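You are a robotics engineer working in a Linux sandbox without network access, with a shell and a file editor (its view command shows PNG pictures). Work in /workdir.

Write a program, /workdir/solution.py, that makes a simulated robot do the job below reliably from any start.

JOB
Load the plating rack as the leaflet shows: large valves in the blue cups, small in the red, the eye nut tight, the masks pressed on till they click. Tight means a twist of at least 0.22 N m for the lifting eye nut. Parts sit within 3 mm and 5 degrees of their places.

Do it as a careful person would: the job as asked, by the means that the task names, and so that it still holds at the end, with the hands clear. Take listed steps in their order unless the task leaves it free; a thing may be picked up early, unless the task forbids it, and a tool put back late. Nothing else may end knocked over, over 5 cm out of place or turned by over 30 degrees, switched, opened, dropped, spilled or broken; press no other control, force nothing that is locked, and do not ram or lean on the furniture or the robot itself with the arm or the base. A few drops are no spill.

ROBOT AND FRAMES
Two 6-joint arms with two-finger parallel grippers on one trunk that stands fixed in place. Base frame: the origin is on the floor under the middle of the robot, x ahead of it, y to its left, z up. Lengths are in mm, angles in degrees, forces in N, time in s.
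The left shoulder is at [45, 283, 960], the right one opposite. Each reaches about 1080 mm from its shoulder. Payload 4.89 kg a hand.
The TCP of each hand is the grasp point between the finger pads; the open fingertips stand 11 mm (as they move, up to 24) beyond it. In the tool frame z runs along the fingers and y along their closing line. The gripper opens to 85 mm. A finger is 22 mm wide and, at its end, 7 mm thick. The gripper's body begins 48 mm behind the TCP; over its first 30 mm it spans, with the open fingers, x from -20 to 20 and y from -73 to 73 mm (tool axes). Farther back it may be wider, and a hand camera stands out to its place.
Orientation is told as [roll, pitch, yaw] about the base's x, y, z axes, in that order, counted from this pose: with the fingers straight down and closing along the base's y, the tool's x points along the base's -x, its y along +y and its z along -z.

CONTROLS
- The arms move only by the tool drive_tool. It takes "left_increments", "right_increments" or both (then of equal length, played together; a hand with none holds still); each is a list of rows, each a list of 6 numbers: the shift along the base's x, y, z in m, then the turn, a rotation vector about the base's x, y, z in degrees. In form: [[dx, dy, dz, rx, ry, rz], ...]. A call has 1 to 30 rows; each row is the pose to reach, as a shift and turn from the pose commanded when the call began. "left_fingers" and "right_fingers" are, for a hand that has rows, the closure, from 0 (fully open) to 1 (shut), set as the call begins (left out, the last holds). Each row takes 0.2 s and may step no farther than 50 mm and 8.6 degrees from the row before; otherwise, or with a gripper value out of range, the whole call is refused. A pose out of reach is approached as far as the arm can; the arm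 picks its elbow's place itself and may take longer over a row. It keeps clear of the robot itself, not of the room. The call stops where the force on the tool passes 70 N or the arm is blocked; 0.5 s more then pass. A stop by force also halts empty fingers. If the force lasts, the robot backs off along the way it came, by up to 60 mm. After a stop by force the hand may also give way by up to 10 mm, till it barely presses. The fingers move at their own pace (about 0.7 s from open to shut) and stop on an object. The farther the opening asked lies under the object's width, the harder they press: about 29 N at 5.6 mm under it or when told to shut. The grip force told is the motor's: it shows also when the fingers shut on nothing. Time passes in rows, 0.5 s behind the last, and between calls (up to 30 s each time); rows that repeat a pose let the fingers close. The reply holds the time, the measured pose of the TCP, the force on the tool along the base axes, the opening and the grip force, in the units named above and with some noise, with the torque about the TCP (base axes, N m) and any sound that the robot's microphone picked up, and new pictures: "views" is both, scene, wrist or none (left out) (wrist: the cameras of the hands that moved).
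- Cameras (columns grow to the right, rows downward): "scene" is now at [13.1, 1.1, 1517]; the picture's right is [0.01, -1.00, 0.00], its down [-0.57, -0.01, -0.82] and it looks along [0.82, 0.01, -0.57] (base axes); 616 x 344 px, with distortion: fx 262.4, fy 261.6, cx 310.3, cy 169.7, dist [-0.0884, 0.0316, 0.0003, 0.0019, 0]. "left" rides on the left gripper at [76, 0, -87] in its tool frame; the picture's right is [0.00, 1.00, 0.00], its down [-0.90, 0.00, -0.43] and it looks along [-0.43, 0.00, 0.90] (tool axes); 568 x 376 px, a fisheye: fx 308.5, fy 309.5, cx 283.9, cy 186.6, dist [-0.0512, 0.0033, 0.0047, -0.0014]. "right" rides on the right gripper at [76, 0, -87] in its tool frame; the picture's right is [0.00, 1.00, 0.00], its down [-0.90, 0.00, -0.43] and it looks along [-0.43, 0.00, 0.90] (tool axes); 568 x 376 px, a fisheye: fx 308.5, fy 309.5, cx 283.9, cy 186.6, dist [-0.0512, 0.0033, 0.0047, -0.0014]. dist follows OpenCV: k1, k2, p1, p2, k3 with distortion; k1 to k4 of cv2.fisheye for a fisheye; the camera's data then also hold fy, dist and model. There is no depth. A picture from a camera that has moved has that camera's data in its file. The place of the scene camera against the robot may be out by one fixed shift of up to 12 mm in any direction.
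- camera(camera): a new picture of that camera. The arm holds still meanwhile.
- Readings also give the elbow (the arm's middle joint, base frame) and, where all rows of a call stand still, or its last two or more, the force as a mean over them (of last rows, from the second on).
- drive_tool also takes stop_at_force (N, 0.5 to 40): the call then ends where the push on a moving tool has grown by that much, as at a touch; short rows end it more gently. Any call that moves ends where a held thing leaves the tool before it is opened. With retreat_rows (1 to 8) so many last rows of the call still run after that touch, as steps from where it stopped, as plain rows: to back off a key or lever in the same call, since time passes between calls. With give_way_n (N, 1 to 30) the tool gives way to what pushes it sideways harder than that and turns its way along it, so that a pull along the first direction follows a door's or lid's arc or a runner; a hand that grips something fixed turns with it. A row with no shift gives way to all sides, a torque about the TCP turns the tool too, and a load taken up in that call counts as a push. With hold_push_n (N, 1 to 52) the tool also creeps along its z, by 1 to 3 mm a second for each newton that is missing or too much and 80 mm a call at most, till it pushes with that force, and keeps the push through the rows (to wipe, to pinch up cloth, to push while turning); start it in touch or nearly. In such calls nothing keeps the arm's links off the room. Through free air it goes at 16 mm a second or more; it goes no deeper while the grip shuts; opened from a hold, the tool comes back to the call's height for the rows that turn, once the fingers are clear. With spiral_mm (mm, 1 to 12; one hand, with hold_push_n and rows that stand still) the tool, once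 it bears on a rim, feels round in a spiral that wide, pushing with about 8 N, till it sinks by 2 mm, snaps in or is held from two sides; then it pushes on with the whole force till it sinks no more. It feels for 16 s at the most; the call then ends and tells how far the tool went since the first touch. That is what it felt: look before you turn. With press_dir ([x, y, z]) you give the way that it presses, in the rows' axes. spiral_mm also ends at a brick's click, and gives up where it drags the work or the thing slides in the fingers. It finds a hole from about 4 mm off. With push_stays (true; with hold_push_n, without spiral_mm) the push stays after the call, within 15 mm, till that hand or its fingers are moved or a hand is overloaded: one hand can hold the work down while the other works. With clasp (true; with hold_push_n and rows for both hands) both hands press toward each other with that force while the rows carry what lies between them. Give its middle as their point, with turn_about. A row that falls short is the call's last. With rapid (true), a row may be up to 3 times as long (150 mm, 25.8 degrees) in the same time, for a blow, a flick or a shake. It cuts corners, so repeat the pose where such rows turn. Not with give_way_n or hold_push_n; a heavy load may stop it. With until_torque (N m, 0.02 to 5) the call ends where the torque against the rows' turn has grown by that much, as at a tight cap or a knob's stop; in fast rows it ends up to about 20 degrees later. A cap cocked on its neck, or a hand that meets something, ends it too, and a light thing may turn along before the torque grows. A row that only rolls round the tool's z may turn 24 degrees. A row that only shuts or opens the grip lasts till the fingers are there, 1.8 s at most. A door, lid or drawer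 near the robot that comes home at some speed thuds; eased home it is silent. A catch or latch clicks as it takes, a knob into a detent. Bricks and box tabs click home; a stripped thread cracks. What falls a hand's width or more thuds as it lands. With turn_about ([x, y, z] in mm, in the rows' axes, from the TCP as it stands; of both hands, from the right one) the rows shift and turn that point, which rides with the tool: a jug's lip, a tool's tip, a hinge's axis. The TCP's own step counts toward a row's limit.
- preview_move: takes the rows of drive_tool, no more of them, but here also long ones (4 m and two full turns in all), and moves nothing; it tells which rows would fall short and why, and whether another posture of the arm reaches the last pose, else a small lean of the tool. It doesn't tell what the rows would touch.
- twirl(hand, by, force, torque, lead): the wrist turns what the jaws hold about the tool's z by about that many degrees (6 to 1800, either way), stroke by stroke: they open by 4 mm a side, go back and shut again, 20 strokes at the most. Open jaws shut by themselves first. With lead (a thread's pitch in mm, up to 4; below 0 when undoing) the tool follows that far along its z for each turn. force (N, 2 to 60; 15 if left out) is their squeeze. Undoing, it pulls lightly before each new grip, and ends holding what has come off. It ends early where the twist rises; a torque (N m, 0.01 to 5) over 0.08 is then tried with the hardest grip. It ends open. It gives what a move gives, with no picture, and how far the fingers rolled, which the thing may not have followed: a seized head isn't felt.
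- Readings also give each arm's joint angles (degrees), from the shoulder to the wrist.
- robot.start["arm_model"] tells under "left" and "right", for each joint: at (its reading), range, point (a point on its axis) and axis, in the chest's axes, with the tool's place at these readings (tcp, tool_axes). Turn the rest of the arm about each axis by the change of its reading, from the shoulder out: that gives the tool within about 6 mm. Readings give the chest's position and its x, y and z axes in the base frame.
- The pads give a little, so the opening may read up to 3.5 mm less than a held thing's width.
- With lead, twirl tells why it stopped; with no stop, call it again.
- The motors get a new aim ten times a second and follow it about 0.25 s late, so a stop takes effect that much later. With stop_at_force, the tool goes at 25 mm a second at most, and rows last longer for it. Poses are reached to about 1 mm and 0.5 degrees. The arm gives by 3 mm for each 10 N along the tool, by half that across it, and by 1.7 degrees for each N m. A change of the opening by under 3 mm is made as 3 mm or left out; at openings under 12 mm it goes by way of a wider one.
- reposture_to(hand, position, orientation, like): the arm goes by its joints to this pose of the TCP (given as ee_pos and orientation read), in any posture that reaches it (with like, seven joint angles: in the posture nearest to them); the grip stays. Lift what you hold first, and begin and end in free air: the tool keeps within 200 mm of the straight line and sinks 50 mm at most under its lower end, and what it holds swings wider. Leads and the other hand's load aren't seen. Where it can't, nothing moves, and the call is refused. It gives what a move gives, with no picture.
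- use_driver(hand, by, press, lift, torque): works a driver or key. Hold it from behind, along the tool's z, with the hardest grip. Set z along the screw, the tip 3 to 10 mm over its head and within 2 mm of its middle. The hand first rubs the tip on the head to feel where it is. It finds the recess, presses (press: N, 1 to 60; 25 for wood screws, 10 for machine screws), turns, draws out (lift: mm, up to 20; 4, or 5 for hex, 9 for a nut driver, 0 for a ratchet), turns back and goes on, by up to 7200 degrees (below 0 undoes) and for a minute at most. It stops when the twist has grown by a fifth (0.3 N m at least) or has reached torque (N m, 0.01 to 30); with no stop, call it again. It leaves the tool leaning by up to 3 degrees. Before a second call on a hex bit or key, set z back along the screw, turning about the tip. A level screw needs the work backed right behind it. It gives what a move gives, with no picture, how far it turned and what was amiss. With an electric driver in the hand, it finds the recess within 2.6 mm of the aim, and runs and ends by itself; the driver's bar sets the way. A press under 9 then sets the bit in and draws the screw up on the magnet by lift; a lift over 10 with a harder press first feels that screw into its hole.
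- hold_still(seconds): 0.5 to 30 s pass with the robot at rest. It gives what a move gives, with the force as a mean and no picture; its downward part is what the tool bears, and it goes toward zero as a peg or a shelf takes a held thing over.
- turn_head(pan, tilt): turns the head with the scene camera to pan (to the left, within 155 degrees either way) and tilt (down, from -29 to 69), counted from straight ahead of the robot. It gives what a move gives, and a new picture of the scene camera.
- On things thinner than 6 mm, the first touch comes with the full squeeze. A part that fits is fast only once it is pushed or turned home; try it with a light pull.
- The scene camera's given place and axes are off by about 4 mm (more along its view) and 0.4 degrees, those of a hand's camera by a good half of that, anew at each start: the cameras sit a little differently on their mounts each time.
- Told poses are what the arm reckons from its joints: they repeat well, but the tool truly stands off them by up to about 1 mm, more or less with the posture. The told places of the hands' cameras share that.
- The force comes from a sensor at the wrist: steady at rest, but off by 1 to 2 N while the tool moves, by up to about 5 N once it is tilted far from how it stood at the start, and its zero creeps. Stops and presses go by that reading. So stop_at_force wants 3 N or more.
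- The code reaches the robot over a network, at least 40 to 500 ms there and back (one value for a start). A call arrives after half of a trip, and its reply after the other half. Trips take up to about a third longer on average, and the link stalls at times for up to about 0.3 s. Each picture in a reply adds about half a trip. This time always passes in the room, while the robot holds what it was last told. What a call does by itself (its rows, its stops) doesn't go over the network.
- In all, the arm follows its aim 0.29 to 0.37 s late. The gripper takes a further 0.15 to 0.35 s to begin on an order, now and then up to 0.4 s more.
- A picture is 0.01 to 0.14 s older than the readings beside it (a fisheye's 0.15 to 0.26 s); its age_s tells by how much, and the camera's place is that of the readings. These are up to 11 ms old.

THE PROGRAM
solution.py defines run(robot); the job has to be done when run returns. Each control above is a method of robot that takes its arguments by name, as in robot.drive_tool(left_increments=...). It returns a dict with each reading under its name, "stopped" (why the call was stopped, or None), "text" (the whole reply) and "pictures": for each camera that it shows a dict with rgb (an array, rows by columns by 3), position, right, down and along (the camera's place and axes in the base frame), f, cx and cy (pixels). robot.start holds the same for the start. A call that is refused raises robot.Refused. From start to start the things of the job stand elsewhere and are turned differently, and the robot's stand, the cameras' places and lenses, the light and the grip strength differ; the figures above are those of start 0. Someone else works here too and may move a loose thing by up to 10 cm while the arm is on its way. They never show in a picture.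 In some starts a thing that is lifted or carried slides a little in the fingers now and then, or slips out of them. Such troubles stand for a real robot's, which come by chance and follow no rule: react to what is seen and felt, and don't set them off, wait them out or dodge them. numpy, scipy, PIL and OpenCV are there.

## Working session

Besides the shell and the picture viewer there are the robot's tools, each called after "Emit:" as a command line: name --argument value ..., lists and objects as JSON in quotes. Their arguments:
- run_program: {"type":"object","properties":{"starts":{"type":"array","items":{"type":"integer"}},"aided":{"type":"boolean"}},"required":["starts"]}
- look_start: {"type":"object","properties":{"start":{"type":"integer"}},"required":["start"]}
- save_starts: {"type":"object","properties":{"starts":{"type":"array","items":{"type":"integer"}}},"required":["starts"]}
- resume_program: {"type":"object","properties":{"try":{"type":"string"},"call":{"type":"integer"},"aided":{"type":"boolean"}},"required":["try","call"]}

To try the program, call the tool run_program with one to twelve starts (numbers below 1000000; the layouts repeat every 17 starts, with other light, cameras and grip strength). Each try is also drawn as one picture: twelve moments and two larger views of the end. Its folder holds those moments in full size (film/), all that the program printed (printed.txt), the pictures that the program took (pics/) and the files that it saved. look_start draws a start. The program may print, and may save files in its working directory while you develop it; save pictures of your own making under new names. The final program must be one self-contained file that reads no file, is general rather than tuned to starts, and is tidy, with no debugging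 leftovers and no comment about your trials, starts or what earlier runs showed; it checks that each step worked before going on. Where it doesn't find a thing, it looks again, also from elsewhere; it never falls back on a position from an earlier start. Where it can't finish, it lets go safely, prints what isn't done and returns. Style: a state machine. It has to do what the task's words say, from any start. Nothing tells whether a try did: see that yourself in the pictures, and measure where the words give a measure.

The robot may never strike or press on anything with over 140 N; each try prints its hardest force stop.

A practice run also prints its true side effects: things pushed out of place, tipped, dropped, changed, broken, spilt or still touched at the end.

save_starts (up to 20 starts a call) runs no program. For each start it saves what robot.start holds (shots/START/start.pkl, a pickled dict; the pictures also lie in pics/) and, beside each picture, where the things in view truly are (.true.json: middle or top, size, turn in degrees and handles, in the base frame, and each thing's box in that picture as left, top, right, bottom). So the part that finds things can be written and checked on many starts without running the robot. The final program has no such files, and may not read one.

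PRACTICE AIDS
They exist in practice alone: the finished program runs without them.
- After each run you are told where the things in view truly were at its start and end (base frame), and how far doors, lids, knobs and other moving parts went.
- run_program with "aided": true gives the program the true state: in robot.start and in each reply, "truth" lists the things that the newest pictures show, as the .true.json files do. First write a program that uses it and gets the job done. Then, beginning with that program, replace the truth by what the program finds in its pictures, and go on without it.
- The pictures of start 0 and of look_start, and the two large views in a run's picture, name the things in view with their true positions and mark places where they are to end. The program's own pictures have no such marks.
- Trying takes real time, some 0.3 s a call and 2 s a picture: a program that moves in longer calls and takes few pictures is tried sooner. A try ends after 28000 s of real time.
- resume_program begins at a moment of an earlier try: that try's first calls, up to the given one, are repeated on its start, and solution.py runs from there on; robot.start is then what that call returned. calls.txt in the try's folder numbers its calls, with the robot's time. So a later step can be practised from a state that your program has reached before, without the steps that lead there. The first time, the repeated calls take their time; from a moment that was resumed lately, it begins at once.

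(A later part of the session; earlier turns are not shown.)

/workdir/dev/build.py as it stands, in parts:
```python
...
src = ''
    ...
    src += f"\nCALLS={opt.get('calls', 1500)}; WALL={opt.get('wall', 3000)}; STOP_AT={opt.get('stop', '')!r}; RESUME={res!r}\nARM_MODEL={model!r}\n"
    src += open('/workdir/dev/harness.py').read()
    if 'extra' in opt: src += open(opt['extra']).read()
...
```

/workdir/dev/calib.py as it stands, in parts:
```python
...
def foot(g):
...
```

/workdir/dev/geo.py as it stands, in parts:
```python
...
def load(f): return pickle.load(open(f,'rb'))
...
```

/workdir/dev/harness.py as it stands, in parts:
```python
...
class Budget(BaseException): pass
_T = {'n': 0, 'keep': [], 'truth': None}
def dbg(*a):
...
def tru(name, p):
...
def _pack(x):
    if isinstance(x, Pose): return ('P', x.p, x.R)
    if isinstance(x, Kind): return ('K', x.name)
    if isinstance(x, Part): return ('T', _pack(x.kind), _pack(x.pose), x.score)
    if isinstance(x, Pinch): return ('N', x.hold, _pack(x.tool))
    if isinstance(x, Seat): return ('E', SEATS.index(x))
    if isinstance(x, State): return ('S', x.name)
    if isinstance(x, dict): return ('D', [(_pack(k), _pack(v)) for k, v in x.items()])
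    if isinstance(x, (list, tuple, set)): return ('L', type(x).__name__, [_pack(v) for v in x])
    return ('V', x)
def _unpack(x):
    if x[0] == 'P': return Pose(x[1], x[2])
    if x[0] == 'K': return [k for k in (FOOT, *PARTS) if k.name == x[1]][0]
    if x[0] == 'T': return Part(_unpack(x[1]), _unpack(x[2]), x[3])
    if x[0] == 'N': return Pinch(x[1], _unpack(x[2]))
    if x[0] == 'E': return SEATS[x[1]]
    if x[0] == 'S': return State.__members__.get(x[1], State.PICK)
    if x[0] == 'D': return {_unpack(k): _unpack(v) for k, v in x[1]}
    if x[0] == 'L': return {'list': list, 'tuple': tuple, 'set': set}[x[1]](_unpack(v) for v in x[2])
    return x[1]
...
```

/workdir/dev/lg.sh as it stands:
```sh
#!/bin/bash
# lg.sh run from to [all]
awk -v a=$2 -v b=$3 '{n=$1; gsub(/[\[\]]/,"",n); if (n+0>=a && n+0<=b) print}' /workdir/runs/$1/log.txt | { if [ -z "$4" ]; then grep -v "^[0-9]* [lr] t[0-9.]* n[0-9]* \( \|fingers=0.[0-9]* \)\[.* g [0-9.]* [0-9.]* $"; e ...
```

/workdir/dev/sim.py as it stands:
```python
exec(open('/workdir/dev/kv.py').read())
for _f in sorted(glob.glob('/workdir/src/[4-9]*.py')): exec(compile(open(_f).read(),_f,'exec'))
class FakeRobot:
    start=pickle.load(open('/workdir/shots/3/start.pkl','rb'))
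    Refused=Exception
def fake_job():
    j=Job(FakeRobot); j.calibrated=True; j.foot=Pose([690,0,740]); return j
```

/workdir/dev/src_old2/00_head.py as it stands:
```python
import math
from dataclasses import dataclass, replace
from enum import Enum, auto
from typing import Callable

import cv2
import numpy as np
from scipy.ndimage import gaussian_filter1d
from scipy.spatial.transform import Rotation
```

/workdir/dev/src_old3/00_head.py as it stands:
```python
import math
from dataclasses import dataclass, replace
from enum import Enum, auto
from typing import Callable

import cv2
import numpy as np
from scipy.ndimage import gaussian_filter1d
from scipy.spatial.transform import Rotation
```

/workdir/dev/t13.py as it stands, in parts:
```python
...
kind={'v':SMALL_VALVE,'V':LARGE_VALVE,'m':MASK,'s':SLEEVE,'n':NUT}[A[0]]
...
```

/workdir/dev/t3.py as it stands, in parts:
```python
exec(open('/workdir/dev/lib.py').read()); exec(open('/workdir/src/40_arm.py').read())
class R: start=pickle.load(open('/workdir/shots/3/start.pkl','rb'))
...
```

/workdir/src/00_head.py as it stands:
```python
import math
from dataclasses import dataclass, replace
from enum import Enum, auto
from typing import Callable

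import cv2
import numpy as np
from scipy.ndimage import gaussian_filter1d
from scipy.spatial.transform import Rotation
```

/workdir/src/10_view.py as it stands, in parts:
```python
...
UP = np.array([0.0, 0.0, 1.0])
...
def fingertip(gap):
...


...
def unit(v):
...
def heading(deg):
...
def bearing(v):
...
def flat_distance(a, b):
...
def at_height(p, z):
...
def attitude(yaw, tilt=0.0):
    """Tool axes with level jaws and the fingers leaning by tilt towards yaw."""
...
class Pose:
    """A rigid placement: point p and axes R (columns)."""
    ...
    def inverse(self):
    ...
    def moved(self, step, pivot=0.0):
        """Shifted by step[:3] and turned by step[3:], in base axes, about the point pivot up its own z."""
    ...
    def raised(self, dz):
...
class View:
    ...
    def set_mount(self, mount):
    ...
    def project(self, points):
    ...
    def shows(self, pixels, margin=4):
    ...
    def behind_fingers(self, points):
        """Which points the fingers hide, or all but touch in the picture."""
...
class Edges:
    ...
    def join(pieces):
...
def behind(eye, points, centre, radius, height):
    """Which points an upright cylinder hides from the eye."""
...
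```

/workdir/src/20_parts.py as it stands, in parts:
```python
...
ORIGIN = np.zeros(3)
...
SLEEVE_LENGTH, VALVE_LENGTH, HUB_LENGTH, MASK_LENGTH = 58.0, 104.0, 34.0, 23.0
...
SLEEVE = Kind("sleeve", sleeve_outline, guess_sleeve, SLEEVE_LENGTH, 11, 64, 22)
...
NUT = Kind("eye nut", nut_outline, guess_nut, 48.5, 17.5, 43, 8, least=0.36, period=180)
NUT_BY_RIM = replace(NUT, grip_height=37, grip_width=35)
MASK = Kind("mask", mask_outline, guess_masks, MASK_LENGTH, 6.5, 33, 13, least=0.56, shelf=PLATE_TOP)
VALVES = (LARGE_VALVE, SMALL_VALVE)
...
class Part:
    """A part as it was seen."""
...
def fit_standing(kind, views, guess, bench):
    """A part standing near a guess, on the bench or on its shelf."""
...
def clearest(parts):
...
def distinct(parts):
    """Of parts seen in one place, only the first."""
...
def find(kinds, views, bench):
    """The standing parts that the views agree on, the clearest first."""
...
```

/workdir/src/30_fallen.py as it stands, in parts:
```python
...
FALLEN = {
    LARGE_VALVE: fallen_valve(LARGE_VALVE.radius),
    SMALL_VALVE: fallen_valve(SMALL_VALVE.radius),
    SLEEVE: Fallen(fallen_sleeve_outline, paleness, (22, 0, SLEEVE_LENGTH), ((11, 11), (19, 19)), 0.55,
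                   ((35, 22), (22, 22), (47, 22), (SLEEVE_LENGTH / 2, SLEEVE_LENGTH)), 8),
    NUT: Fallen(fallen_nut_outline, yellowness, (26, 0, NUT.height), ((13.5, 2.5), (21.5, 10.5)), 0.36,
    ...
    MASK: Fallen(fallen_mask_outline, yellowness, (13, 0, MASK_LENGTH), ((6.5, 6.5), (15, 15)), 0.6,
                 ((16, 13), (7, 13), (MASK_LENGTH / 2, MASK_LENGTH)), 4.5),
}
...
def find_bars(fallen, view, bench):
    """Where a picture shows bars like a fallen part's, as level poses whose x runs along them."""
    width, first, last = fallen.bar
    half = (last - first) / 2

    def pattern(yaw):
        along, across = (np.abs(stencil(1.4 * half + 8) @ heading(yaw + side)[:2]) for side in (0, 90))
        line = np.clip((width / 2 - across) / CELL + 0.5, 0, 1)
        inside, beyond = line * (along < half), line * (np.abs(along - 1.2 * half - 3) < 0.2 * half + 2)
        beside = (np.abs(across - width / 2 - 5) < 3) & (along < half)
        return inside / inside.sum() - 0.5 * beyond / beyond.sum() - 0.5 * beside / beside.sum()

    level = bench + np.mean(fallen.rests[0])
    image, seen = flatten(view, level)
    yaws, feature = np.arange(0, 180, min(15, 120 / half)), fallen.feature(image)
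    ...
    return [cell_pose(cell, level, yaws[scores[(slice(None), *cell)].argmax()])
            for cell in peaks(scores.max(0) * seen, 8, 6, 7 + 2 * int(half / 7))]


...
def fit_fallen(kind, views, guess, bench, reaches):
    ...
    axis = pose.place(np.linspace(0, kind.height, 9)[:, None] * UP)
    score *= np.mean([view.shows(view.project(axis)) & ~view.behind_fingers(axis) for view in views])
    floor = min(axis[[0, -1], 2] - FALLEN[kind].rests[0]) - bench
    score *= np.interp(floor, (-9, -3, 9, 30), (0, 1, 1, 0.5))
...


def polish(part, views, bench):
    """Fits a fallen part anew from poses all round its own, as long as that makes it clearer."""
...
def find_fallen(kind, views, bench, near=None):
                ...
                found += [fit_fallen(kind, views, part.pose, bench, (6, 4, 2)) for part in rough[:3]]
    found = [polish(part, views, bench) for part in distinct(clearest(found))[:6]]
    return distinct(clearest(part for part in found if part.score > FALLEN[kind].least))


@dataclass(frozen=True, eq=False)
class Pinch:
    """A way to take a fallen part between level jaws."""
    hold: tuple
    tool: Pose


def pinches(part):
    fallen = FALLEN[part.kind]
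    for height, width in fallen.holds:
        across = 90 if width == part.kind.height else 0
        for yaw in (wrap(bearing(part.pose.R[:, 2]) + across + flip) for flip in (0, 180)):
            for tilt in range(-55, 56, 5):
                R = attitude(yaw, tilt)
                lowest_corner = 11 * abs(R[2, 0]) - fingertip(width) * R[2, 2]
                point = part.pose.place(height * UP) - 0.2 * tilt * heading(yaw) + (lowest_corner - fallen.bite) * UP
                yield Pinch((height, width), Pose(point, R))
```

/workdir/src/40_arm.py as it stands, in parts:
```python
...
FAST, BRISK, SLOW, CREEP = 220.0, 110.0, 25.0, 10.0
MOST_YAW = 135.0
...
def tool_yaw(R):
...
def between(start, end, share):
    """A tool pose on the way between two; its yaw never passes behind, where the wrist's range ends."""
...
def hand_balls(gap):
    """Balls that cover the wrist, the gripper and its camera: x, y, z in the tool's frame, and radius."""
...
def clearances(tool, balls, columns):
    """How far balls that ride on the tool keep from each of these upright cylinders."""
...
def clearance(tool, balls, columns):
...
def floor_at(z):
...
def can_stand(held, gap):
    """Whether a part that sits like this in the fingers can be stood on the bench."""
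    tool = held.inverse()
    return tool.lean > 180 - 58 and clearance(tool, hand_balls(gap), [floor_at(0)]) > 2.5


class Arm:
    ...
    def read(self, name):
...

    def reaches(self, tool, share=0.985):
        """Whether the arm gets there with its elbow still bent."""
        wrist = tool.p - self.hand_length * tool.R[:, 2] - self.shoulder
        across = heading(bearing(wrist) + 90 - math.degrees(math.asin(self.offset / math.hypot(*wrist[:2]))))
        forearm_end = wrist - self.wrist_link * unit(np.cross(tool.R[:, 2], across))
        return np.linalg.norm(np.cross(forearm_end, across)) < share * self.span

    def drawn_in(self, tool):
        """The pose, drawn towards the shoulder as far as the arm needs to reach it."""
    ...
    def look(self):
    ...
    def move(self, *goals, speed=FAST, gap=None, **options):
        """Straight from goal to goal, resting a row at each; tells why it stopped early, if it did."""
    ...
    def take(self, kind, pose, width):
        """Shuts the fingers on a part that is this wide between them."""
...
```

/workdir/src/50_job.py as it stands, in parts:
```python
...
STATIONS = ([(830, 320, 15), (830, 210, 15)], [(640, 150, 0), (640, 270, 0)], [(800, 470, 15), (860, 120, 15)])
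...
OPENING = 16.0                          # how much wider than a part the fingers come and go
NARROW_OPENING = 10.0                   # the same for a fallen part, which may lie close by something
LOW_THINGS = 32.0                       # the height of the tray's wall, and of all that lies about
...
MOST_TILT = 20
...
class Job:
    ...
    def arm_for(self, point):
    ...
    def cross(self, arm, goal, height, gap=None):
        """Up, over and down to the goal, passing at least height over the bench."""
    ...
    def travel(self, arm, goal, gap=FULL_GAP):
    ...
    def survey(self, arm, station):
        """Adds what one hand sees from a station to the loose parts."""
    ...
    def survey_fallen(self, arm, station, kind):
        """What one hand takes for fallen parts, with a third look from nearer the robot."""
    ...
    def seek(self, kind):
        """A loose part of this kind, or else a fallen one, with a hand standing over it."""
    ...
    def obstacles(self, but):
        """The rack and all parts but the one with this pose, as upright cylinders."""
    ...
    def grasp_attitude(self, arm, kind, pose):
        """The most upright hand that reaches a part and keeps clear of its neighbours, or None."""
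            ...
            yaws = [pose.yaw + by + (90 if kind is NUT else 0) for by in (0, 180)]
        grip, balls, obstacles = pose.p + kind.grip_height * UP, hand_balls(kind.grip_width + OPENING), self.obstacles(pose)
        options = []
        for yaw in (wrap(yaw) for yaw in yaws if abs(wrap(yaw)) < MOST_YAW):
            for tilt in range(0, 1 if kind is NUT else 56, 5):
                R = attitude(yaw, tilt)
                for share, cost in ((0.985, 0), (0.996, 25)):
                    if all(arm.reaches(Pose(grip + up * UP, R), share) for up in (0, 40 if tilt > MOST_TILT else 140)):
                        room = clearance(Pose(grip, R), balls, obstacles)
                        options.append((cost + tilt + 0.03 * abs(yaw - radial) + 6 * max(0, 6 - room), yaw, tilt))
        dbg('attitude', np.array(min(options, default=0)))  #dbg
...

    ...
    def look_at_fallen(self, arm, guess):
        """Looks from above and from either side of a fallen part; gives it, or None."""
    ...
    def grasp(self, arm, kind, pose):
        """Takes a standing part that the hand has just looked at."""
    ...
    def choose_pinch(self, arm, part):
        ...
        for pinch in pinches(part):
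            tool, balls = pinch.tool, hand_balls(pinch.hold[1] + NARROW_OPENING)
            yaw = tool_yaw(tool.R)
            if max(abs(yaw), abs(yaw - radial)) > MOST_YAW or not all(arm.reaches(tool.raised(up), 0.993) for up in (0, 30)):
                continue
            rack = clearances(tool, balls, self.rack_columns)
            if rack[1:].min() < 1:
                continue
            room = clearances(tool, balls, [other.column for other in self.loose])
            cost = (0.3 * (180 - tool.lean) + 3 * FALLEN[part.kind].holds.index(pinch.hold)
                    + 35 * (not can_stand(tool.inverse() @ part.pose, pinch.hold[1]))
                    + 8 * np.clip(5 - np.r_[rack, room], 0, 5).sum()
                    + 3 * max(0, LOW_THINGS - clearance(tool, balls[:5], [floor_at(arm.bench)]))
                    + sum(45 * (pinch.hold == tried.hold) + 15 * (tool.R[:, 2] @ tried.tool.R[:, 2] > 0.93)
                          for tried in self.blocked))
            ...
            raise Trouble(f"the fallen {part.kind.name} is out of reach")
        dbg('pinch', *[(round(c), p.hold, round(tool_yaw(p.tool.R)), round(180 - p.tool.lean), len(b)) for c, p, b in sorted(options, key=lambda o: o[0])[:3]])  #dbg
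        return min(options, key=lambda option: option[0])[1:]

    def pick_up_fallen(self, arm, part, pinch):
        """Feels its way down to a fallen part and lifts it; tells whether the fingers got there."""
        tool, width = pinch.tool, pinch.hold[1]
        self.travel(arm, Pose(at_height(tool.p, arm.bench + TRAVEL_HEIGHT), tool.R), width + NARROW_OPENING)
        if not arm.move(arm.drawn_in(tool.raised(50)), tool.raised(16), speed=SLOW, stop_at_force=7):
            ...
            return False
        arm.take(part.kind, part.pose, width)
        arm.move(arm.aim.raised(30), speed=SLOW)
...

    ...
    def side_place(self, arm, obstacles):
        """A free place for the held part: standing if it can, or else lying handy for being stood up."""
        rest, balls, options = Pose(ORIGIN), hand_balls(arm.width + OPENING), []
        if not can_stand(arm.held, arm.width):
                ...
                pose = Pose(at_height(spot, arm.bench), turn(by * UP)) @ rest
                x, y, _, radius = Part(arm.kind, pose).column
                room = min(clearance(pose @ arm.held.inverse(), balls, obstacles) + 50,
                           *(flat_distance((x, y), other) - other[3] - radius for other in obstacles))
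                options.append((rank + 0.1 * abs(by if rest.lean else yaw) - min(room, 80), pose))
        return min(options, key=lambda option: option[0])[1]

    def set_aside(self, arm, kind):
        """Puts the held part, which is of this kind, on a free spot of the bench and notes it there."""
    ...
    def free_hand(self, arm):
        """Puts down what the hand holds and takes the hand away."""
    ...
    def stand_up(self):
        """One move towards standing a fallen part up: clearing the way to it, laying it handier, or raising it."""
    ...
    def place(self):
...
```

```bash
cd /workdir && grep -n "leant" runs/019_start3/log.txt | cut -c1-260 | head; grep -c leant runs/*/log.txt | grep -v ":0"; W=230 dev/lg.sh 019_start3 276 290 all; ls runs/019_start3 | grep -v "^v0\|^state" ; grep -i -A3 "side effect\|press" runs/019_start3/printed.txt | head; python - <<'E'
import pickle,json,glob
for f in sorted(glob.glob('/workdir/shots/3/pics/*scene*.true.json'))[:1]:
    d=json.load(open(f)); 
    for t in (d if isinstance(d,list) else d.get('things',d)): print(t['name'],t['centre'],t['foot_top_z'])
E
```

```text
161:154 r t269.8 n9 stop_at=5 [1046.6, -15.2, 775.6] [0.0, -55.6, 19.0] F [2.1, -4.5, 1.5] Tz 0.56 g 32.9 0.1  the right forearm leant on something, up to 37 N hardest press of base, trunk or arm so far: 37 N
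163:155 r t271.7 n6  [1045.2, -15.0, 788.7] [0.2, -54.8, 18.8] F [2.7, -5.0, 1.0] Tz 0.6 g 32.9 0.0  the right forearm leant on something, up to 37 N hardest press of base, trunk or arm so far: 37 N
215:211 r t372.3 n9 stop_at=5 [1045.9, -15.7, 775.9] [0.0, -55.6, 19.3] F [2.0, -4.7, 1.7] Tz 0.56 g 33.6 0.0  the right forearm leant on something, up to 35 N hardest press of base, trunk or arm so far: 37 N
217:212 r t374.1 n6  [1044.3, -16.0, 790.0] [0.2, -55.0, 19.2] F [2.5, -4.7, 1.3] Tz 0.56 g 33.6 0.0  the right forearm leant on something, up to 35 N hardest press of base, trunk or arm so far: 37 N
292:284 r t497.6 n9 stop_at=5 [1046.2, -15.2, 775.8] [-0.2, -55.7, 18.0] F [2.3, -5.4, 1.6] Tz 0.66 g 32.9 0.1  the right forearm leant on something, up to 37 N hardest press of base, trunk or arm so far: 37 N
294:285 r t499.4 n6  [1044.4, -15.7, 788.7] [-0.1, -55.0, 17.9] F [2.6, -5.0, 1.3] Tz 0.62 g 32.9 0.0  the right forearm leant on something, up to 37 N hardest press of base, trunk or arm so far: 37 N
310:302 r t531.4 n9 stop_at=5 [1046.2, -15.7, 776.2] [0.2, -55.8, 18.9] F [2.2, -5.3, 2.0] Tz 0.68 g 33.6 0.0  the right forearm leant on something, up to 37 N hardest press of base, trunk or arm so far: 37 N
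312:303 r t532.8 n1 fingers=0.49 [1046.3, -16.3, 775.6] [0.0, -55.6, 18.9] F [2.2, -5.1, 1.4] Tz 0.62 g 43.5 0.1  the right forearm leant on something, up to 38 N hardest press of base, trunk or arm so far: 38 N
313:304 r t535.2 n9  [1044.5, -16.2, 928.8] [0.1, -55.0, 18.9] F [2.1, -5.1, 1.5] Tz 0.61 g 43.5 0.1  the right forearm leant on something, up to 37 N hardest press of base, trunk or arm so far: 38 N
425:416 r t732.2 n9 stop_at=5 [1046.1, -15.4, 774.8] [-0.7, -55.3, 19.4] F [2.6, -5.0, 2.2] Tz 0.63 g 32.9 0.1  the right forearm leant on something, up to 32 N hardest press of base, trunk or arm so far: 38 N
runs/019_start3/log.txt:25
276 r t478.6 n6 [981.6, -38.8, 940.6] [0.0, -40.1, 22.2] F [0.6, -4.1, 2.3] Tz 0.34 g 85.1 0.1 hardest press of base, trunk or arm so far: 37 N
277 r t479.8 n3 fingers=0.0 [1030.5, -60.1, 939.7] [0.0, -40.1, 22.2] F [0.9, -4.0, 1.5] Tz 0.33 g 85.1 0.1 hardest press of base, trunk or arm so far: 37 N
278 r t481.6 n6 [1030.3, -60.0, 831.1] [0.0, -40.1, 22.2] F [0.3, -3.7, 2.3] Tz 0.32 g 85.1 0.0 hardest press of base, trunk or arm so far: 37 N
 [279] close fallen mask [1055.18 -12.08 746.64] -71.98 90.74 0.81 TRUE [1056.0, -11.0, 747.0] z[737.0, 756.0] y16.0 t90
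 [279] pinch (306, (11.5, 23.0), 18, 55, 0)
280 r t485.0 n6 [1030.7, -60.0, 940.5] [0.0, -40.1, 22.2] F [1.0, -4.1, 1.6] Tz 0.35 g 85.1 0.1 hardest press of base, trunk or arm so far: 37 N
281 r t486.8 n3 fingers=0.61 [1044.7, -16.1, 940.4] [-0.1, -55.0, 17.9] F [2.1, -5.0, 1.3] Tz 0.61 g 32.9 0.1 hardest press of base, trunk or arm so far: 37 N
282 r t490.9 n17 stop_at=7 [1044.6, -15.9, 857.9] [-0.1, -55.0, 17.9] F [1.6, -4.9, 2.4] Tz 0.56 g 32.9 0.0 hardest press of base, trunk or arm so far: 37 N
283 r t495.1 n18 stop_at=7 [1044.9, -16.1, 780.2] [-0.1, -55.0, 17.9] F [1.9, -4.8, 1.9] Tz 0.59 g 32.9 0.1 hardest press of base, trunk or arm so far: 37 N
284 r t497.6 n9 stop_at=5 [1046.2, -15.2, 775.8] [-0.2, -55.7, 18.0] F [2.3, -5.4, 1.6] Tz 0.66 g 32.9 0.1 the right forearm leant on something, up to 37 N hardest press of base, trunk or arm so far: 37 N
 [284] pinch over [1.48 0.29 11.73] [2.3 -5.4 1.6]
285 r t499.4 n6 [1044.4, -15.7, 788.7] [-0.1, -55.0, 17.9] F [2.6, -5.0, 1.3] Tz 0.62 g 32.9 0.0 the right forearm leant on something, up to 37 N hardest press of base, trunk or arm so far: 37 N
286 r t501.6 n8 [1044.6, -15.6, 940.0] [-0.1, -54.9, 17.9] F [2.7, -5.1, 1.9] Tz 0.65 g 32.9 0.0 hardest press of base, trunk or arm so far: 37 N
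287 r t503.5 n3 fingers=0.0 [1031.7, -25.2, 940.0] [0.1, -39.9, 22.0] F [1.5, -4.2, 2.0] Tz 0.38 g 85.1 0.1 hardest press of base, trunk or arm so far: 37 N
288 r t505.3 n6 [1034.7, -23.5, 831.3] [0.1, -39.9, 22.0] F [1.0, -3.6, 1.4] Tz 0.32 g 85.1 0.1 hardest press of base, trunk or arm so far: 37 N
290 r t507.3 n6 [1031.3, -25.1, 940.6] [0.1, -39.9, 22.1] F [0.7, -3.6, 1.9] Tz 0.31 g 85.1 0.1 hardest press of base, trunk or arm so far: 37 N
calls.txt
film
film.png
keep.pkl
log.txt
pics
printed.txt
solution.py
plating rack foot [900.0, 0.0, 798.0] [740.0, 857.0]
unplated intake valve [882.0, 364.0, 796.0] [744.0, 848.0]
unplated exhaust valve [828.0, 271.0, 796.0] [744.0, 848.0]
unplated intake valve [907.0, 288.0, 796.0] [744.0, 848.0]
unplated exhaust valve [855.0, 318.0, 796.0] [744.0, 848.0]
unplated intake valve [801.0, 224.0, 796.0] [744.0, 848.0]
unplated exhaust valve [934.0, 334.0, 796.0] [744.0, 848.0]
unplated intake valve [880.0, 241.0, 796.0] [744.0, 848.0]
unplated exhaust valve [853.0, 194.0, 796.0] [744.0, 848.0]
spacer sleeve [847.0, -341.0, 769.0] [740.0, 798.0]
stem spider [980.0, -190.0, 757.0] [740.0, 774.0]
tip mask [826.0, -155.0, 759.0] [748.0, 771.0]
tip mask [842.0, -185.0, 759.0] [748.0, 771.0]
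tip mask [841.0, -214.0, 759.0] [748.0, 771.0]
tip mask [844.0, -273.0, 759.0] [748.0, 771.0]
tip mask [881.0, -143.0, 759.0] [748.0, 771.0]
```

```bash
cd /workdir && cp -r src dev/src_old4 && python - <<'E'
import re
def sub(f,a,b,n=1):
    s=open(f).read(); assert s.count(a)>=1,(f,a); open(f,'w').write(s.replace(a,b) if n==0 else s.replace(a,b,n))
f='src/30_fallen.py'
sub(f,"((16, 13), (7, 13), (MASK_LENGTH / 2, MASK_LENGTH)), 4.5)","((17.5, 13), (8, 13), (MASK_LENGTH / 2, MASK_LENGTH)), 4.5)")
sub(f,"seen, 8, 6, 7 + 2","seen, 12, 6, 7 + 2")
sub(f,"""    score *= np.mean([view.shows(view.project(axis)) & ~view.behind_fingers(axis) for view in views])
""","""    in_sight = [np.mean(view.shows(view.project(axis)) & ~view.behind_fingers(axis)) for view in views]
    score *= np.mean(sorted(in_sight)[-2:])
""")
sub(f,"""    found = [polish(part, views, bench) for part in distinct(clearest(found))[:6]]
    return distinct(clearest(part for part in found if part.score > FALLEN[kind].least))
""","""    standing = find(kind.alike, views, bench)
    found = [part for part in found if not any(
        flat_distance(part.middle, other.middle) < 9 and other.score > part.score for other in standing)]
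    found = [polish(part, views, bench) for part in distinct(clearest(found))[:6]]
    return distinct(clearest(part for part in found if part.score > FALLEN[kind].least))
""")
s=open(f).read(); i=s.index("@dataclass(frozen=True, eq=False)\nclass Pinch")
s=s[:i]+'''@dataclass(frozen=True, eq=False)
class Pinch:
    """A way to take a fallen part between level jaws, which turn it by skew into this pose as they shut."""
    hold: tuple
    skew: float
    pose: Pose
    tool: Pose


def pinches(part):
    fallen = FALLEN[part.kind]
    for height, width in fallen.holds:
        by_ends = width == part.kind.height
        for skew in (0,) if by_ends else (0, -20, 20):
            pose = part.pose.moved(np.r_[ORIGIN, skew * UP], height)
            for yaw in (wrap(bearing(pose.R[:, 2]) + 90 * by_ends + flip) for flip in (0, 180)):
                for tilt in range(-55, 56, 5):
                    R = attitude(yaw, tilt)
                    lowest_corner = 11 * abs(R[2, 0]) - fingertip(width) * R[2, 2]
                    point = pose.place(height * UP) - 0.2 * tilt * heading(yaw) + (lowest_corner - fallen.bite) * UP
                    yield Pinch((height, width), skew, pose, Pose(point, R))
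'''
open(f,'w').write(s)
f='src/40_arm.py'
sub(f,"[floor_at(0)]) > 2.5","[floor_at(0)]) > 1.8")
sub(f,'''    def reaches(self, tool, share=0.985):
        """Whether the arm gets there with its elbow still bent."""
        wrist = tool.p - self.hand_length * tool.R[:, 2] - self.shoulder
        across = heading(bearing(wrist) + 90 - math.degrees(math.asin(self.offset / math.hypot(*wrist[:2]))))
        forearm_end = wrist - self.wrist_link * unit(np.cross(tool.R[:, 2], across))
        return np.linalg.norm(np.cross(forearm_end, across)) < share * self.span
''','''    def forearm_end(self, tool):
        """Two points on the axis of the wrist's first joint: the one on the forearm, and the one by the hand."""
        wrist = tool.p - self.hand_length * tool.R[:, 2] - self.shoulder
        across = heading(bearing(wrist) + 90 - math.degrees(math.asin(self.offset / math.hypot(*wrist[:2]))))
        by_hand = self.shoulder + wrist - self.wrist_link * unit(np.cross(tool.R[:, 2], across))
        return np.array([by_hand - self.offset * across, by_hand])

    def reaches(self, tool, share=0.985):
        """Whether the arm gets there with its elbow still bent."""
        return np.linalg.norm(self.forearm_end(tool)[0] - self.shoulder) < share * self.span

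    def balls(self, tool, gap):
        """The balls of the hand, and before them those that cover the forearm's end."""
        ends = tool.inverse().place(np.linspace(*self.forearm_end(tool), 3))
        return np.vstack([np.c_[ends, [68] * 3], hand_balls(gap)])
''')
f='src/50_job.py'
sub(f,"""        grip, balls, obstacles = pose.p + kind.grip_height * UP, hand_balls(kind.grip_width + OPENING), self.obstacles(pose)
        options = []
        for yaw in (wrap(yaw) for yaw in yaws if abs(wrap(yaw)) < MOST_YAW):
            for tilt in range(0, 1 if kind is NUT else 56, 5):
                R = attitude(yaw, tilt)
                for share, cost in ((0.985, 0), (0.996, 25)):
                    if all(arm.reaches(Pose(grip + up * UP, R), share) for up in (0, 40 if tilt > MOST_TILT else 140)):
                        room = clearance(Pose(grip, R), balls, obstacles)
""","""        obstacles, options = self.obstacles(pose), []
        for yaw in (wrap(yaw) for yaw in yaws if abs(wrap(yaw)) < MOST_YAW):
            for tilt in range(0, 1 if kind is NUT else 51, 5):
                tool = Pose(pose.p + kind.grip_height * UP, attitude(yaw, tilt))
                for share, cost in ((0.985, 0), (0.996, 25)):
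                    if all(arm.reaches(tool.raised(up), share) for up in (0, 40 if tilt > MOST_TILT else 140)):
                        room = clearance(tool, arm.balls(tool, kind.grip_width + OPENING), obstacles)
""")
sub(f,"""            tool, balls = pinch.tool, hand_balls(pinch.hold[1] + NARROW_OPENING)
            yaw = tool_yaw(tool.R)
            if max(abs(yaw), abs(yaw - radial)) > MOST_YAW or not all(arm.reaches(tool.raised(up), 0.993) for up in (0, 30)):
                continue
            rack = clearances(tool, balls, self.rack_columns)
            if rack[1:].min() < 1:
                continue
            room = clearances(tool, balls, [other.column for other in self.loose])
            cost = (0.3 * (180 - tool.lean) + 3 * FALLEN[part.kind].holds.index(pinch.hold)
                    + 35 * (not can_stand(tool.inverse() @ part.pose, pinch.hold[1]))
                    + 8 * np.clip(5 - np.r_[rack, room], 0, 5).sum()
                    + 3 * max(0, LOW_THINGS - clearance(tool, balls[:5], [floor_at(arm.bench)]))
""","""            tool, yaw = pinch.tool, tool_yaw(pinch.tool.R)
            if max(abs(yaw), abs(yaw - radial)) > MOST_YAW or not arm.reaches(tool, 0.996):
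                continue
            balls = arm.balls(tool, pinch.hold[1] + NARROW_OPENING)
            rack = clearances(tool, balls, self.rack_columns)
            over_bench = clearance(tool, balls[balls[:, 3] > 27], [floor_at(arm.bench)])
            if min(*rack[1:], over_bench) < 1:
                continue
            room = clearances(tool, balls, [other.column for other in self.loose])
            cost = (0.3 * (180 - tool.lean) + 3 * FALLEN[part.kind].holds.index(pinch.hold) + 2 * abs(pinch.skew)
                    + 35 * (not can_stand(tool.inverse() @ pinch.pose, pinch.hold[1]))
                    + 8 * np.clip(5 - np.r_[rack, room], 0, 5).sum() + 3 * max(0, LOW_THINGS - over_bench)
""")
sub(f,"(round(c), p.hold, round(tool_yaw","(round(c), p.hold, p.skew, round(tool_yaw")
sub(f,"""        tool, width = pinch.tool, pinch.hold[1]
""","""        tool, width = pinch.tool, pinch.hold[1]
""")
sub(f,"arm.take(part.kind, part.pose, width)","arm.take(part.kind, pinch.pose, width)")
sub(f,"def pick_up_fallen(self, arm, part, pinch)","def pick_up_fallen(self, arm, part, pinch)")
sub(f,"""                x, y, _, radius = Part(arm.kind, pose).column
                room = min(clearance(pose @ arm.held.inverse(), balls, obstacles) + 50,
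                           *(flat_distance((x, y), other) - other[3] - radius for other in obstacles))
                options.append((rank + 0.1 * abs(by if rest.lean else yaw) - min(room, 80), pose))
""","""                x, y, _, radius = Part(arm.kind, pose).column
                tool = pose @ arm.held.inverse()
                room = min(clearance(tool, arm.balls(tool, arm.width + OPENING), obstacles) + 40,
                           *(flat_distance((x, y), other) - other[3] - radius for other in obstacles))
                awkward = 0.3 * abs(wrap(by - 45 * arm.outward)) if rest.lean else 0.1 * abs(yaw)
                options.append((2 * rank + awkward - 2 * min(room, 50), pose))
""")
sub(f,"rest, balls, options = Pose(ORIGIN), hand_balls(arm.width + OPENING), []","rest, options = Pose(ORIGIN), []")
sub('dev/harness.py',"return ('N', x.hold, _pack(x.tool))","return ('N', x.hold, x.skew, _pack(x.pose), _pack(x.tool))")
sub('dev/harness.py',"Pinch(x[1], _unpack(x[2]))","Pinch(x[1], x[2], _unpack(x[3]), _unpack(x[4]))")
E
python dev/t13.py m 019_start9:71,89,131,301,319 019_start3:82 018_start9:147,151 018_start14:147,151 2>&1 | grep -v "b0 l0" | cut -c1-170;  python dev/t13.py v 019_start9:160 018_start9:236,240,312,316 018_start14:244,248,326,330 2>&1 | cut -c1-170
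```

```text
019_start9 71 fallen survey 4.5s [((731.0, -389.0, 747.0), 90)]
019_start9 89 fallen survey 4.1s [((731.0, -389.0, 747.0), 90)]
   mask [ 731. -389.  747.] b-17 l93 0.71 ('tip mask', 90, array([-0.1,  0.3, -0.1]))
019_start9 131 fallen survey 4.5s [((731.0, -389.0, 747.0), 90)]
   mask [ 730. -388.  748.] b-15 l90 0.60 ('tip mask', 90, array([-0.9,  1.5,  0.9]))
019_start9 301 fallen survey 3.8s [((731.0, -389.0, 747.0), 90), ((748.0, -172.0, 747.0), 90)]
019_start9 319 fallen survey 4.4s [((731.0, -389.0, 747.0), 90), ((748.0, -172.0, 747.0), 90)]
   mask [ 731. -389.  747.] b-17 l93 0.78 ('tip mask', 90, array([ 0.2,  0.3, -0.3]))
   mask [ 750. -171.  747.] b-1 l95 0.70 ('tip mask', 90, array([2.2, 0.6, 0.4]))
019_start3 82 fallen survey 4.3s [((1056.0, -11.0, 747.0), 90)]
   mask [1056.  -12.  749.] b107 l90 0.69 ('tip mask', 90, array([ 0.2, -0.5,  1.5]))
018_start9 147 fallen survey 2.0s [((990.0, -309.0, 747.0), 90), ((851.0, -290.0, 754.0), 90)]
   mask [ 852. -289.  754.] b-39 l91 0.83 ('tip mask', 90, array([1.1, 0.7, 0.2]))
   mask [ 877. -301.  747.] b-107 l89 0.78 ??
   mask [ 993. -308.  744.] b109 l89 0.69 ('tip mask', 90, array([ 3.3,  1.3, -3.2]))
018_start9 151 fallen survey 2.5s [((990.0, -309.0, 747.0), 90), ((851.0, -290.0, 754.0), 90)]
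   mask [ 993. -310.  747.] b-54 l95 0.67 ('tip mask', 90, array([ 2.7, -1.1,  0.1]))
018_start14 147 fallen survey 2.4s [((764.0, -85.0, 747.0), 90), ((846.0, -470.0, 747.0), 90), ((806.0, -253.0, 747.0), 90), ((784.0, -80.0, 747.0), 90)]
   mask [ 859. -275.  756.] b-126 l90 0.88 ??
   mask [ 846. -470.  745.] b26 l88 0.87 ('tip mask', 90, array([ 0.4, -0.4, -1.5]))
   mask [764. -84. 747.] b140 l90 0.81 ('tip mask', 90, array([0.2, 0.9, 0.3]))
   mask [ 806. -252.  748.] b-179 l91 0.80 ('tip mask', 90, array([-0. ,  1.1,  0.7]))
   mask [785. -79. 747.] b-47 l89 0.78 ('tip mask', 90, array([ 0.7,  1. , -0. ]))
018_start14 151 fallen survey 2.2s [((764.0, -85.0, 747.0), 90), ((846.0, -470.0, 747.0), 90), ((806.0, -253.0, 747.0), 90), ((784.0, -80.0, 747.0), 90)]
   mask [ 686. -226.  747.] b63 l90 0.72 ??
   mask [ 861. -276.  754.] b-129 l90 0.70 ??
   mask [ 807. -253.  748.] b-2 l94 0.68 ('tip mask', 90, array([1.2, 0.4, 1.2]))
   mask [764. -86. 749.] b141 l90 0.61 ('tip mask', 90, array([ 0.1, -1. ,  2.1]))
019_start9 160 fallen survey 18.8s [((884.0, 243.0, 766.0), 80), ((919.0, 269.0, 767.0), 84)]
   small valve [883. 241. 768.] b19 l80 0.59 ('exhaust valve', 80, array([-1.3, -1.6,  2. ]))
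   large valve [919. 267. 767.] b67 l84 0.40 (' intake valve', 84, array([-0.1, -1.8, -0.4]))
   large valve [817. 198. 767.] b-82 l90 0.39 ??
   small valve [935. 292. 762.] b55 l102 0.33 ??
018_start9 236 fallen survey 10.7s [((846.0, 197.0, 761.0), 106), ((848.0, 171.0, 761.0), 106)]
   small valve [847. 169. 760.] b65 l106 0.53 ('exhaust valve', 106, array([-0.7, -1.7, -0.6]))
   small valve [848. 193. 759.] b47 l109 0.52 ('exhaust valve', 106, array([ 2.1, -3.8, -2.1]))
   large valve [813. 234. 764.] b-81 l92 0.35 ??
   small valve [894. 141. 749.] b-49 l99 0.35 ??
   small valve [818. 200. 758.] b101 l85 0.33 ??
018_start9 240 fallen survey 10.6s [((846.0, 197.0, 761.0), 106), ((848.0, 171.0, 761.0), 106)]
   small valve [742. -62. 752.] b-53 l97 0.37 ??
   small valve [849. 194. 763.] b47 l106 0.37 ('exhaust valve', 106, array([ 2.9, -3. ,  2. ]))
   small valve [ 948. -372.  771.] b-56 l110 0.33 ??
   large valve [830. 173. 781.] b100 l70 0.33 ??
   small valve [832. 222. 748.] b-79 l95 0.32 ??
018_start9 312 fallen survey 10.4s [((714.0, 240.0, 751.0), 98), ((846.0, 197.0, 761.0), 106), ((888.0, 266.0, 753.0), 96), ((848.0, 171.0, 761.0), 106)]
   small valve [847. 170. 762.] b66 l105 0.53 ('exhaust valve', 106, array([-0.8, -1.2,  1. ]))
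   small valve [888. 264. 753.] b26 l93 0.53 ('exhaust valve', 96, array([-0.3, -2.1, -0. ]))
   small valve [849. 193. 759.] b48 l106 0.52 ('exhaust valve', 106, array([ 2.6, -3.5, -2.2]))
   large valve [892. 143. 768.] b-48 l80 0.34 ??
   small valve [816. 230. 757.] b-77 l106 0.34 ??
018_start9 316 fallen survey 11.0s [((714.0, 240.0, 751.0), 98), ((846.0, 197.0, 761.0), 106), ((888.0, 266.0, 753.0), 96), ((848.0, 171.0, 761.0), 106)]
   large valve [714. 239. 751.] b-174 l95 0.61 (' intake valve', 98, array([ 0.2, -0.7,  0.4]))
   large valve [757. 242. 752.] b-178 l96 0.45 ??
   small valve [823. 234. 756.] b-85 l85 0.39 ??
   small valve [848. 195. 764.] b49 l105 0.36 ('exhaust valve', 106, array([ 1.9, -1.8,  2.7]))
   small valve [871. 210. 763.] b-140 l86 0.31 ??
018_start14 244 fallen survey 11.6s [((728.0, 34.0, 762.0), 81), ((822.0, 87.0, 760.0), 109), ((908.0, 203.0, 748.0), 96)]
   small valve [822.  91. 764.] b-90 l113 0.50 (' intake valve', 109, array([0.3, 4. , 3.6]))
   small valve [894. 242. 771.] b83 l79 0.46 ??
   small valve [ 965. -158.  761.] b-56 l84 0.46 ??
   small valve [ 951. -114.  761.] b91 l80 0.35 ??
   small valve [734.  32. 750.] b-107 l98 0.34 ('exhaust valve', 81, array([  6.4,  -2. , -12. ]))
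   large valve [914. 213. 747.] b-94 l98 0.34 ('exhaust valve', 96, array([ 5.8,  9.9, -1.5]))
018_start14 248 fallen survey 10.9s [((728.0, 34.0, 762.0), 81), ((822.0, 87.0, 760.0), 109), ((908.0, 203.0, 748.0), 96)]
   small valve [734.  33. 757.] b-108 l89 0.68 ('exhaust valve', 81, array([ 5.5, -1. , -4.8]))
   small valve [887. 183. 763.] b77 l90 0.52 ??
   small valve [905. 206. 752.] b-97 l98 0.52 ('exhaust valve', 96, array([-3.2,  2.9,  4.1]))
   large valve [779. 137. 766.] b167 l85 0.45 ??
   small valve [743. 188. 767.] b-112 l76 0.39 ??
   small valve [751. 145. 758.] b-12 l106 0.38 ??
018_start14 326 fallen survey 10.8s [((728.0, 34.0, 762.0), 81), ((822.0, 87.0, 760.0), 109), ((908.0, 203.0, 748.0), 96)]
   large valve [823.  90. 762.] b-90 l113 0.50 (' intake valve', 109, array([0.7, 3. , 2.3]))
   small valve [897. 235. 763.] b69 l104 0.46 ??
   small valve [888. 213. 768.] b80 l83 0.45 ??
   small valve [ 951. -113.  761.] b91 l80 0.35 ??
   small valve [872. 151. 770.] b81 l82 0.31 ??
018_start14 330 fallen survey 10.8s [((728.0, 34.0, 762.0), 81), ((822.0, 87.0, 760.0), 109), ((908.0, 203.0, 748.0), 96)]
   small valve [732.  33. 759.] b-113 l83 0.56 ('exhaust valve', 81, array([ 4.1, -0.8, -3.5]))
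   large valve [712.   7. 776.] b85 l77 0.51 ??
   small valve [787. 136. 757.] b167 l84 0.50 ??
   small valve [888. 170. 759.] b70 l98 0.49 ??
   large valve [887. 240. 776.] b100 l67 0.43 ??
```

```bash
cd /workdir && cat > dev/t18.py <<'E'
import sys,copy; sys.argv=sys.argv[:1]
exec(open('/workdir/dev/sim.py').read())
v0=lv('/workdir/runs/019_start9/v0071.pkl')
def at(x,y,tilt):
    v=copy.copy(v0); v.tool=Pose([x,y,975],attitude(0,tilt)); v.told=v.tool@CAM_IN_TOOL; v.set_mount(np.zeros(6)); return v
xs=np.arange(550,1111,20); ys=np.arange(640,-641,-20)
P=np.array([[[x,y,747.] for y in ys] for x in xs])
cnt=np.zeros(P.shape[:2],int)
for side in (1,-1):
  for st in STATIONS:
    x,y,t=np.mean(st,0); n=0
    for x,y,t in [*st,(x-80,y,t)]:
        v=at(x,side*y,t); ok=np.ones(P.shape[:2],bool)
        for d in ([12,0,0],[-12,0,0],[0,12,0],[0,-12,0]):
            ok&=v.shows(v.project(P+d))&~v.behind_fingers(P+d)
        ok&=np.linalg.norm(P-v.camera.p,axis=-1)<520
        ok&=~behind(v.camera.p,P.reshape(-1,3),np.array([690,0,740]),72,80).reshape(ok.shape)
        n=n+ok
    cnt+=n>=2
for i in range(len(xs))[::-1]: print(xs[i],''.join(str(c) if c else '.' for c in cnt[i]))
E
python dev/t18.py
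```

```text
1110 ..............11111111111...............11111111111..............
1090 ............112111111111.................111111111211............
1070 .........1.11122222222211...1.......1...11222222222111.1.........
1050 .........121222222222222211111.....111112222222222222121.........
1030 ......11112222222222222222111111.11111122222222222222221111......
1010 ......11122222222222222222111111211111122222222222222222111......
990 ....121122222222222222222111122222221111222222222222222221121....
970 ...12221222222222222233222112223232221122233222222222222212221...
950 ..1222222222222222333333332222334332222333333332222222222222221..
930 .112222222222222233333333332233444332233333333332222222222222211.
910 11222222222222222333333333323344444332333333333322222222222222211
890 12222222222222222233333333223444444432233333333222222222222222221
870 12222222222222233333333333344444444444333333333333222222222222221
850 22222222222222333333333333345544444554333333333333322222222222222
830 22222222222222333333333333445544444554433333333333322222222222222
810 22222222222222233333333333455444444455433333333333222222222222222
790 22222222222233233333333334333142224133343333333333233222222222222
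770 22222223322223323322233333331232223213333333222332332222332222222
750 2222223333333222222222222233221...1223322222222222223333333222222
730 221112222211111122222222222111.....111222222222221111112222211122
710 1....211111111111111222222211.......112222222111111111111112....1
690 ....1111111111111111111223111.......1113221111111111111111111....
670 ....1111111111111111111112211.......1122111111111111111111111....
650 ...111111111111111111111222211.....112222111111111111111111111...
630 ...1111111111111111111112222221...1222222111111111111111111111...
610 ..1111111111111111111112222222222222222222111111111111111111111..
590 ..1111111111111111111112222222222222222222111111111111111111111..
570 ..1111111111111111111112222222222222222222111111111111111111111..
550 ..1111111111111111111112222222222222222222111111111111111111111..
```

```bash
cd /workdir && cat > dev/x_drop3.py <<'E'
def patch(job):
    """deliberate drops, each followed by the program's own recovery till the part stands again"""
    given_up = []
    def drop(kind, rng):
        part = job.seek(kind); arm = job.arm
        if part.has_fallen: job.fallen = [part]; return
        job.grasp(arm, NUT_BY_RIM if kind is NUT and job.grasp_attitude(arm, kind, part.pose) is None else kind, part.pose)
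        base = arm.aim.p[2] - 16 - part.pose.p[2] + arm.bench
        level = base + (166 if kind is MASK else 131)
        up = arm.drawn_in(Pose(at_height(arm.aim.p, level), arm.aim.R))
        way = unit(at_height(job.foot.p - up.p, 0)); w = arm.width
        if up.p[0] > 760 and rng.uniform() < LIFT:
            s = rng.uniform(0.1, 0.6); arm.move(between(arm.aim, up, s), speed=BRISK); arm.kind = None
            arm.move(up, speed=BRISK, gap=w + 6); s = -s
        else:
            arm.move(up, speed=BRISK)
            if up.p[0] < 760:
                up = arm.drawn_in(Pose([rng.uniform(820, 900), arm.outward * rng.uniform(160, 300), level], up.R)); arm.move(up, speed=BRISK)
                way = unit(at_height(job.foot.p - up.p, 0))
            s = rng.uniform(-30, max(-29, flat_distance(up.p, job.foot.p) - SHORT))
            arm.move(arm.drawn_in(Pose(up.p + s * way, up.R)), speed=BRISK); arm.kind = None
            arm.move(Pose(up.p + (s + 70) * way, up.R), speed=BRISK, gap=w + 6)
        job.travel(arm, Pose([790, arm.outward * 260, arm.bench + 300], attitude(0, 15))); arm.look()
        dbg('DROP', kind.name, f'at {s:.1f}', part.pose, [(t['name'][-10:], t['centre'], t['tilt']) for t in _T['truth'] if t['tilt'] > 3])
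    def mend(kind):
        arm = job.arm; tries = 0
        job.survey(arm, STATIONS[0])
        for station in STATIONS:
            if not job.fallen: job.fallen = [p for p in job.survey_fallen(arm, station, kind) if not any(flat_distance(p.middle, q) < 25 for q in given_up)]
            while job.fallen and tries < 7:
                try:
                    guess = job.fallen.pop(0); job.arm = job.arm_for(guess.middle); tries += 1
                    part = job.look_at_fallen(job.arm, guess)
                    if part:
                        job.fallen = [part]; job.stand_up()
                        if not job.fallen:
                            job.arm.move(job.arm.aim.raised(60)); v = job.arm.look()
                            dbg('STOOD', job.loose[0].pose, fit_standing(job.loose[0].kind, [v], job.loose[0].pose, arm.bench).score, tru(kind.name.split()[-1], job.loose[0].pose.p))
                            if kind is MASK or kind in VALVES: job.loose.append(job.loose.pop(0))
                            return
                except Trouble as t:
                    dbg('TROUBLE', t); job.free_hand(job.arm)
                    if 'reach' in str(t): tries = 7
            if tries >= 7: break
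            if kind is not NUT and not [t for t in _T['truth'] if t['tilt'] > 30 and kind.name.split()[-1] in t['name']]: break
        given_up.extend(p.middle for p in job.fallen); job.fallen, job.blocked = [], []
        dbg('NOT STOOD')
    def exp():
        rng = np.random.default_rng(int(job.foot.yaw * 100) % 1000 + SEED)
        for kind in DROPS:
            try: drop(kind, rng); mend(kind)
            except Trouble as t:
                dbg('TROUBLE', t); job.free_hand(job.arm)
        raise Budget()
    Job.pick = lambda self: exp()
SHORT=170; SEED=2; LIFT=0.4
DROPS=(MASK, NUT, SLEEVE, MASK, NUT, MASK, MASK)
E
python dev/build.py dev calls=600 wall=2400 extra=dev/x_drop3.py
```

```text
1870 lines
```

Emit:
run_program --starts '[9,5]' --aided true

```text
start 9: the program ran to its end; ended at 1010 s after 534 calls; force stops 0; side effects: none; picture: runs/020_start9/film.png
truly, at the start (base frame, mm): plating rack foot middle [873.0, 9.0, 798.0], turned -94.0 degrees; unplated intake valve middle [835.0, 339.0, 796.0], turned -81.0 degrees; unplated exhaust valve middle [851.0, 233.0, 796.0], turned -81.0 degrees; unplated intake valve middle [902.0, 295.0, 796.0], turned -81.0 degrees; unplated exhaust valve middle [843.0, 286.0, 796.0], turned -81.0 degrees; unplated intake valve middle [859.0, 179.0, 796.0], turned -81.0 degrees; unplated exhaust valve middle [894.0, 348.0, 796.0], turned -81.0 degrees; unplated intake valve middle [911.0, 242.0, 796.0], turned -81.0 degrees; unplated exhaust valve middle [919.0, 188.0, 796.0], turned -81.0 degrees; spacer sleeve middle [871.0, -340.0, 769.0], turned -70.0 degrees; stem spider middle [982.0, -193.0, 757.0], turned -83.0 degrees; tip mask middle [834.0, -155.0, 759.0], turned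 -94.0 degrees; tip mask middle [839.0, -206.0, 759.0], turned -88.0 degrees; tip mask middle [841.0, -242.0, 759.0], turned -85.0 degrees; tip mask middle [835.0, -275.0, 759.0], turned -90.0 degrees; tip mask middle [864.0, -155.0, 759.0], turned -98.0 degrees
truly, at the end (base frame, mm): plating rack foot middle [689.0, 0.0, 798.0], turned -95.0 degrees; unplated intake valve middle [835.0, 339.0, 796.0], turned -81.0 degrees; unplated exhaust valve middle [851.0, 233.0, 796.0], turned -81.0 degrees; unplated intake valve middle [902.0, 295.0, 796.0], turned -81.0 degrees; unplated exhaust valve middle [843.0, 286.0, 796.0], turned -81.0 degrees; unplated intake valve middle [859.0, 179.0, 796.0], turned -81.0 degrees; unplated exhaust valve middle [894.0, 348.0, 796.0], turned -81.0 degrees; unplated intake valve middle [911.0, 242.0, 796.0], turned -81.0 degrees; unplated exhaust valve middle [919.0, 188.0, 796.0], turned -81.0 degrees; spacer sleeve middle [675.0, -420.0, 769.0], turned -108.0 degrees; stem spider middle [982.0, -193.0, 757.0], turned -83.0 degrees; tip mask middle [674.0, -490.0, 751.0], turned -81.0 degrees; tip mask middle [774.0, -214.0, 751.0], turned -78.0 degrees; tip mask middle [674.0, -350.0, 751.0], turned -34.0 degrees; tip mask middle [866.0, -277.0, 760.0], turned 180.0 degrees; tip mask middle [864.0, -155.0, 759.0], turned -98.0 degrees
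BUDGET/STOP
calls 534 wall 1239

start 5: the program ran to its end; ended at 1218 s after 600 calls; force stops 0; side effects: none; picture: runs/020_start5/film.png
truly, at the start (base frame, mm): plating rack foot middle [924.0, -1.0, 798.0], turned -85.0 degrees; unplated intake valve middle [794.0, 322.0, 796.0], turned -90.0 degrees; unplated exhaust valve middle [794.0, 214.0, 796.0], turned -90.0 degrees; unplated intake valve middle [854.0, 268.0, 796.0], turned -90.0 degrees; unplated exhaust valve middle [794.0, 268.0, 796.0], turned -90.0 degrees; unplated intake valve middle [794.0, 160.0, 796.0], turned -90.0 degrees; unplated exhaust valve middle [854.0, 322.0, 796.0], turned -90.0 degrees; unplated intake valve middle [854.0, 214.0, 796.0], turned -90.0 degrees; unplated exhaust valve middle [854.0, 160.0, 796.0], turned -90.0 degrees; spacer sleeve middle [1028.0, -304.0, 769.0], turned -102.0 degrees; stem spider middle [991.0, -185.0, 757.0], turned -80.0 degrees; tip mask middle [828.0, -144.0, 759.0], turned -93.0 degrees; tip mask middle [847.0, -179.0, 759.0], turned -92.0 degrees; tip mask middle [832.0, -246.0, 759.0], turned -95.0 degrees; tip mask middle [834.0, -275.0, 759.0], turned -84.0 degrees; tip mask middle [884.0, -146.0, 759.0], turned -96.0 degrees
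truly, at the end (base frame, mm): plating rack foot middle [694.0, 1.0, 798.0], turned -85.0 degrees; unplated intake valve middle [794.0, 322.0, 796.0], turned -90.0 degrees; unplated exhaust valve middle [794.0, 214.0, 796.0], turned -90.0 degrees; unplated intake valve middle [854.0, 268.0, 796.0], turned -90.0 degrees; unplated exhaust valve middle [794.0, 268.0, 796.0], turned -90.0 degrees; unplated intake valve middle [794.0, 160.0, 796.0], turned -90.0 degrees; unplated exhaust valve middle [854.0, 322.0, 796.0], turned -90.0 degrees; unplated intake valve middle [854.0, 214.0, 796.0], turned -90.0 degrees; unplated exhaust valve middle [854.0, 160.0, 796.0], turned -90.0 degrees; spacer sleeve middle [675.0, -211.0, 769.0], turned 174.0 degrees; stem spider middle [675.0, -490.0, 757.0], turned -95.0 degrees; tip mask middle [889.0, -247.0, 754.0], turned 10.0 degrees; tip mask middle [675.0, -351.0, 751.0], turned -99.0 degrees; tip mask middle [674.0, -280.0, 751.0], turned -36.0 degrees; tip mask middle [625.0, -280.0, 751.0], turned -79.0 degrees; tip mask middle [864.0, -283.0, 759.0], turned -86.0 degrees
BUDGET/STOP
calls 601 wall 1426
```

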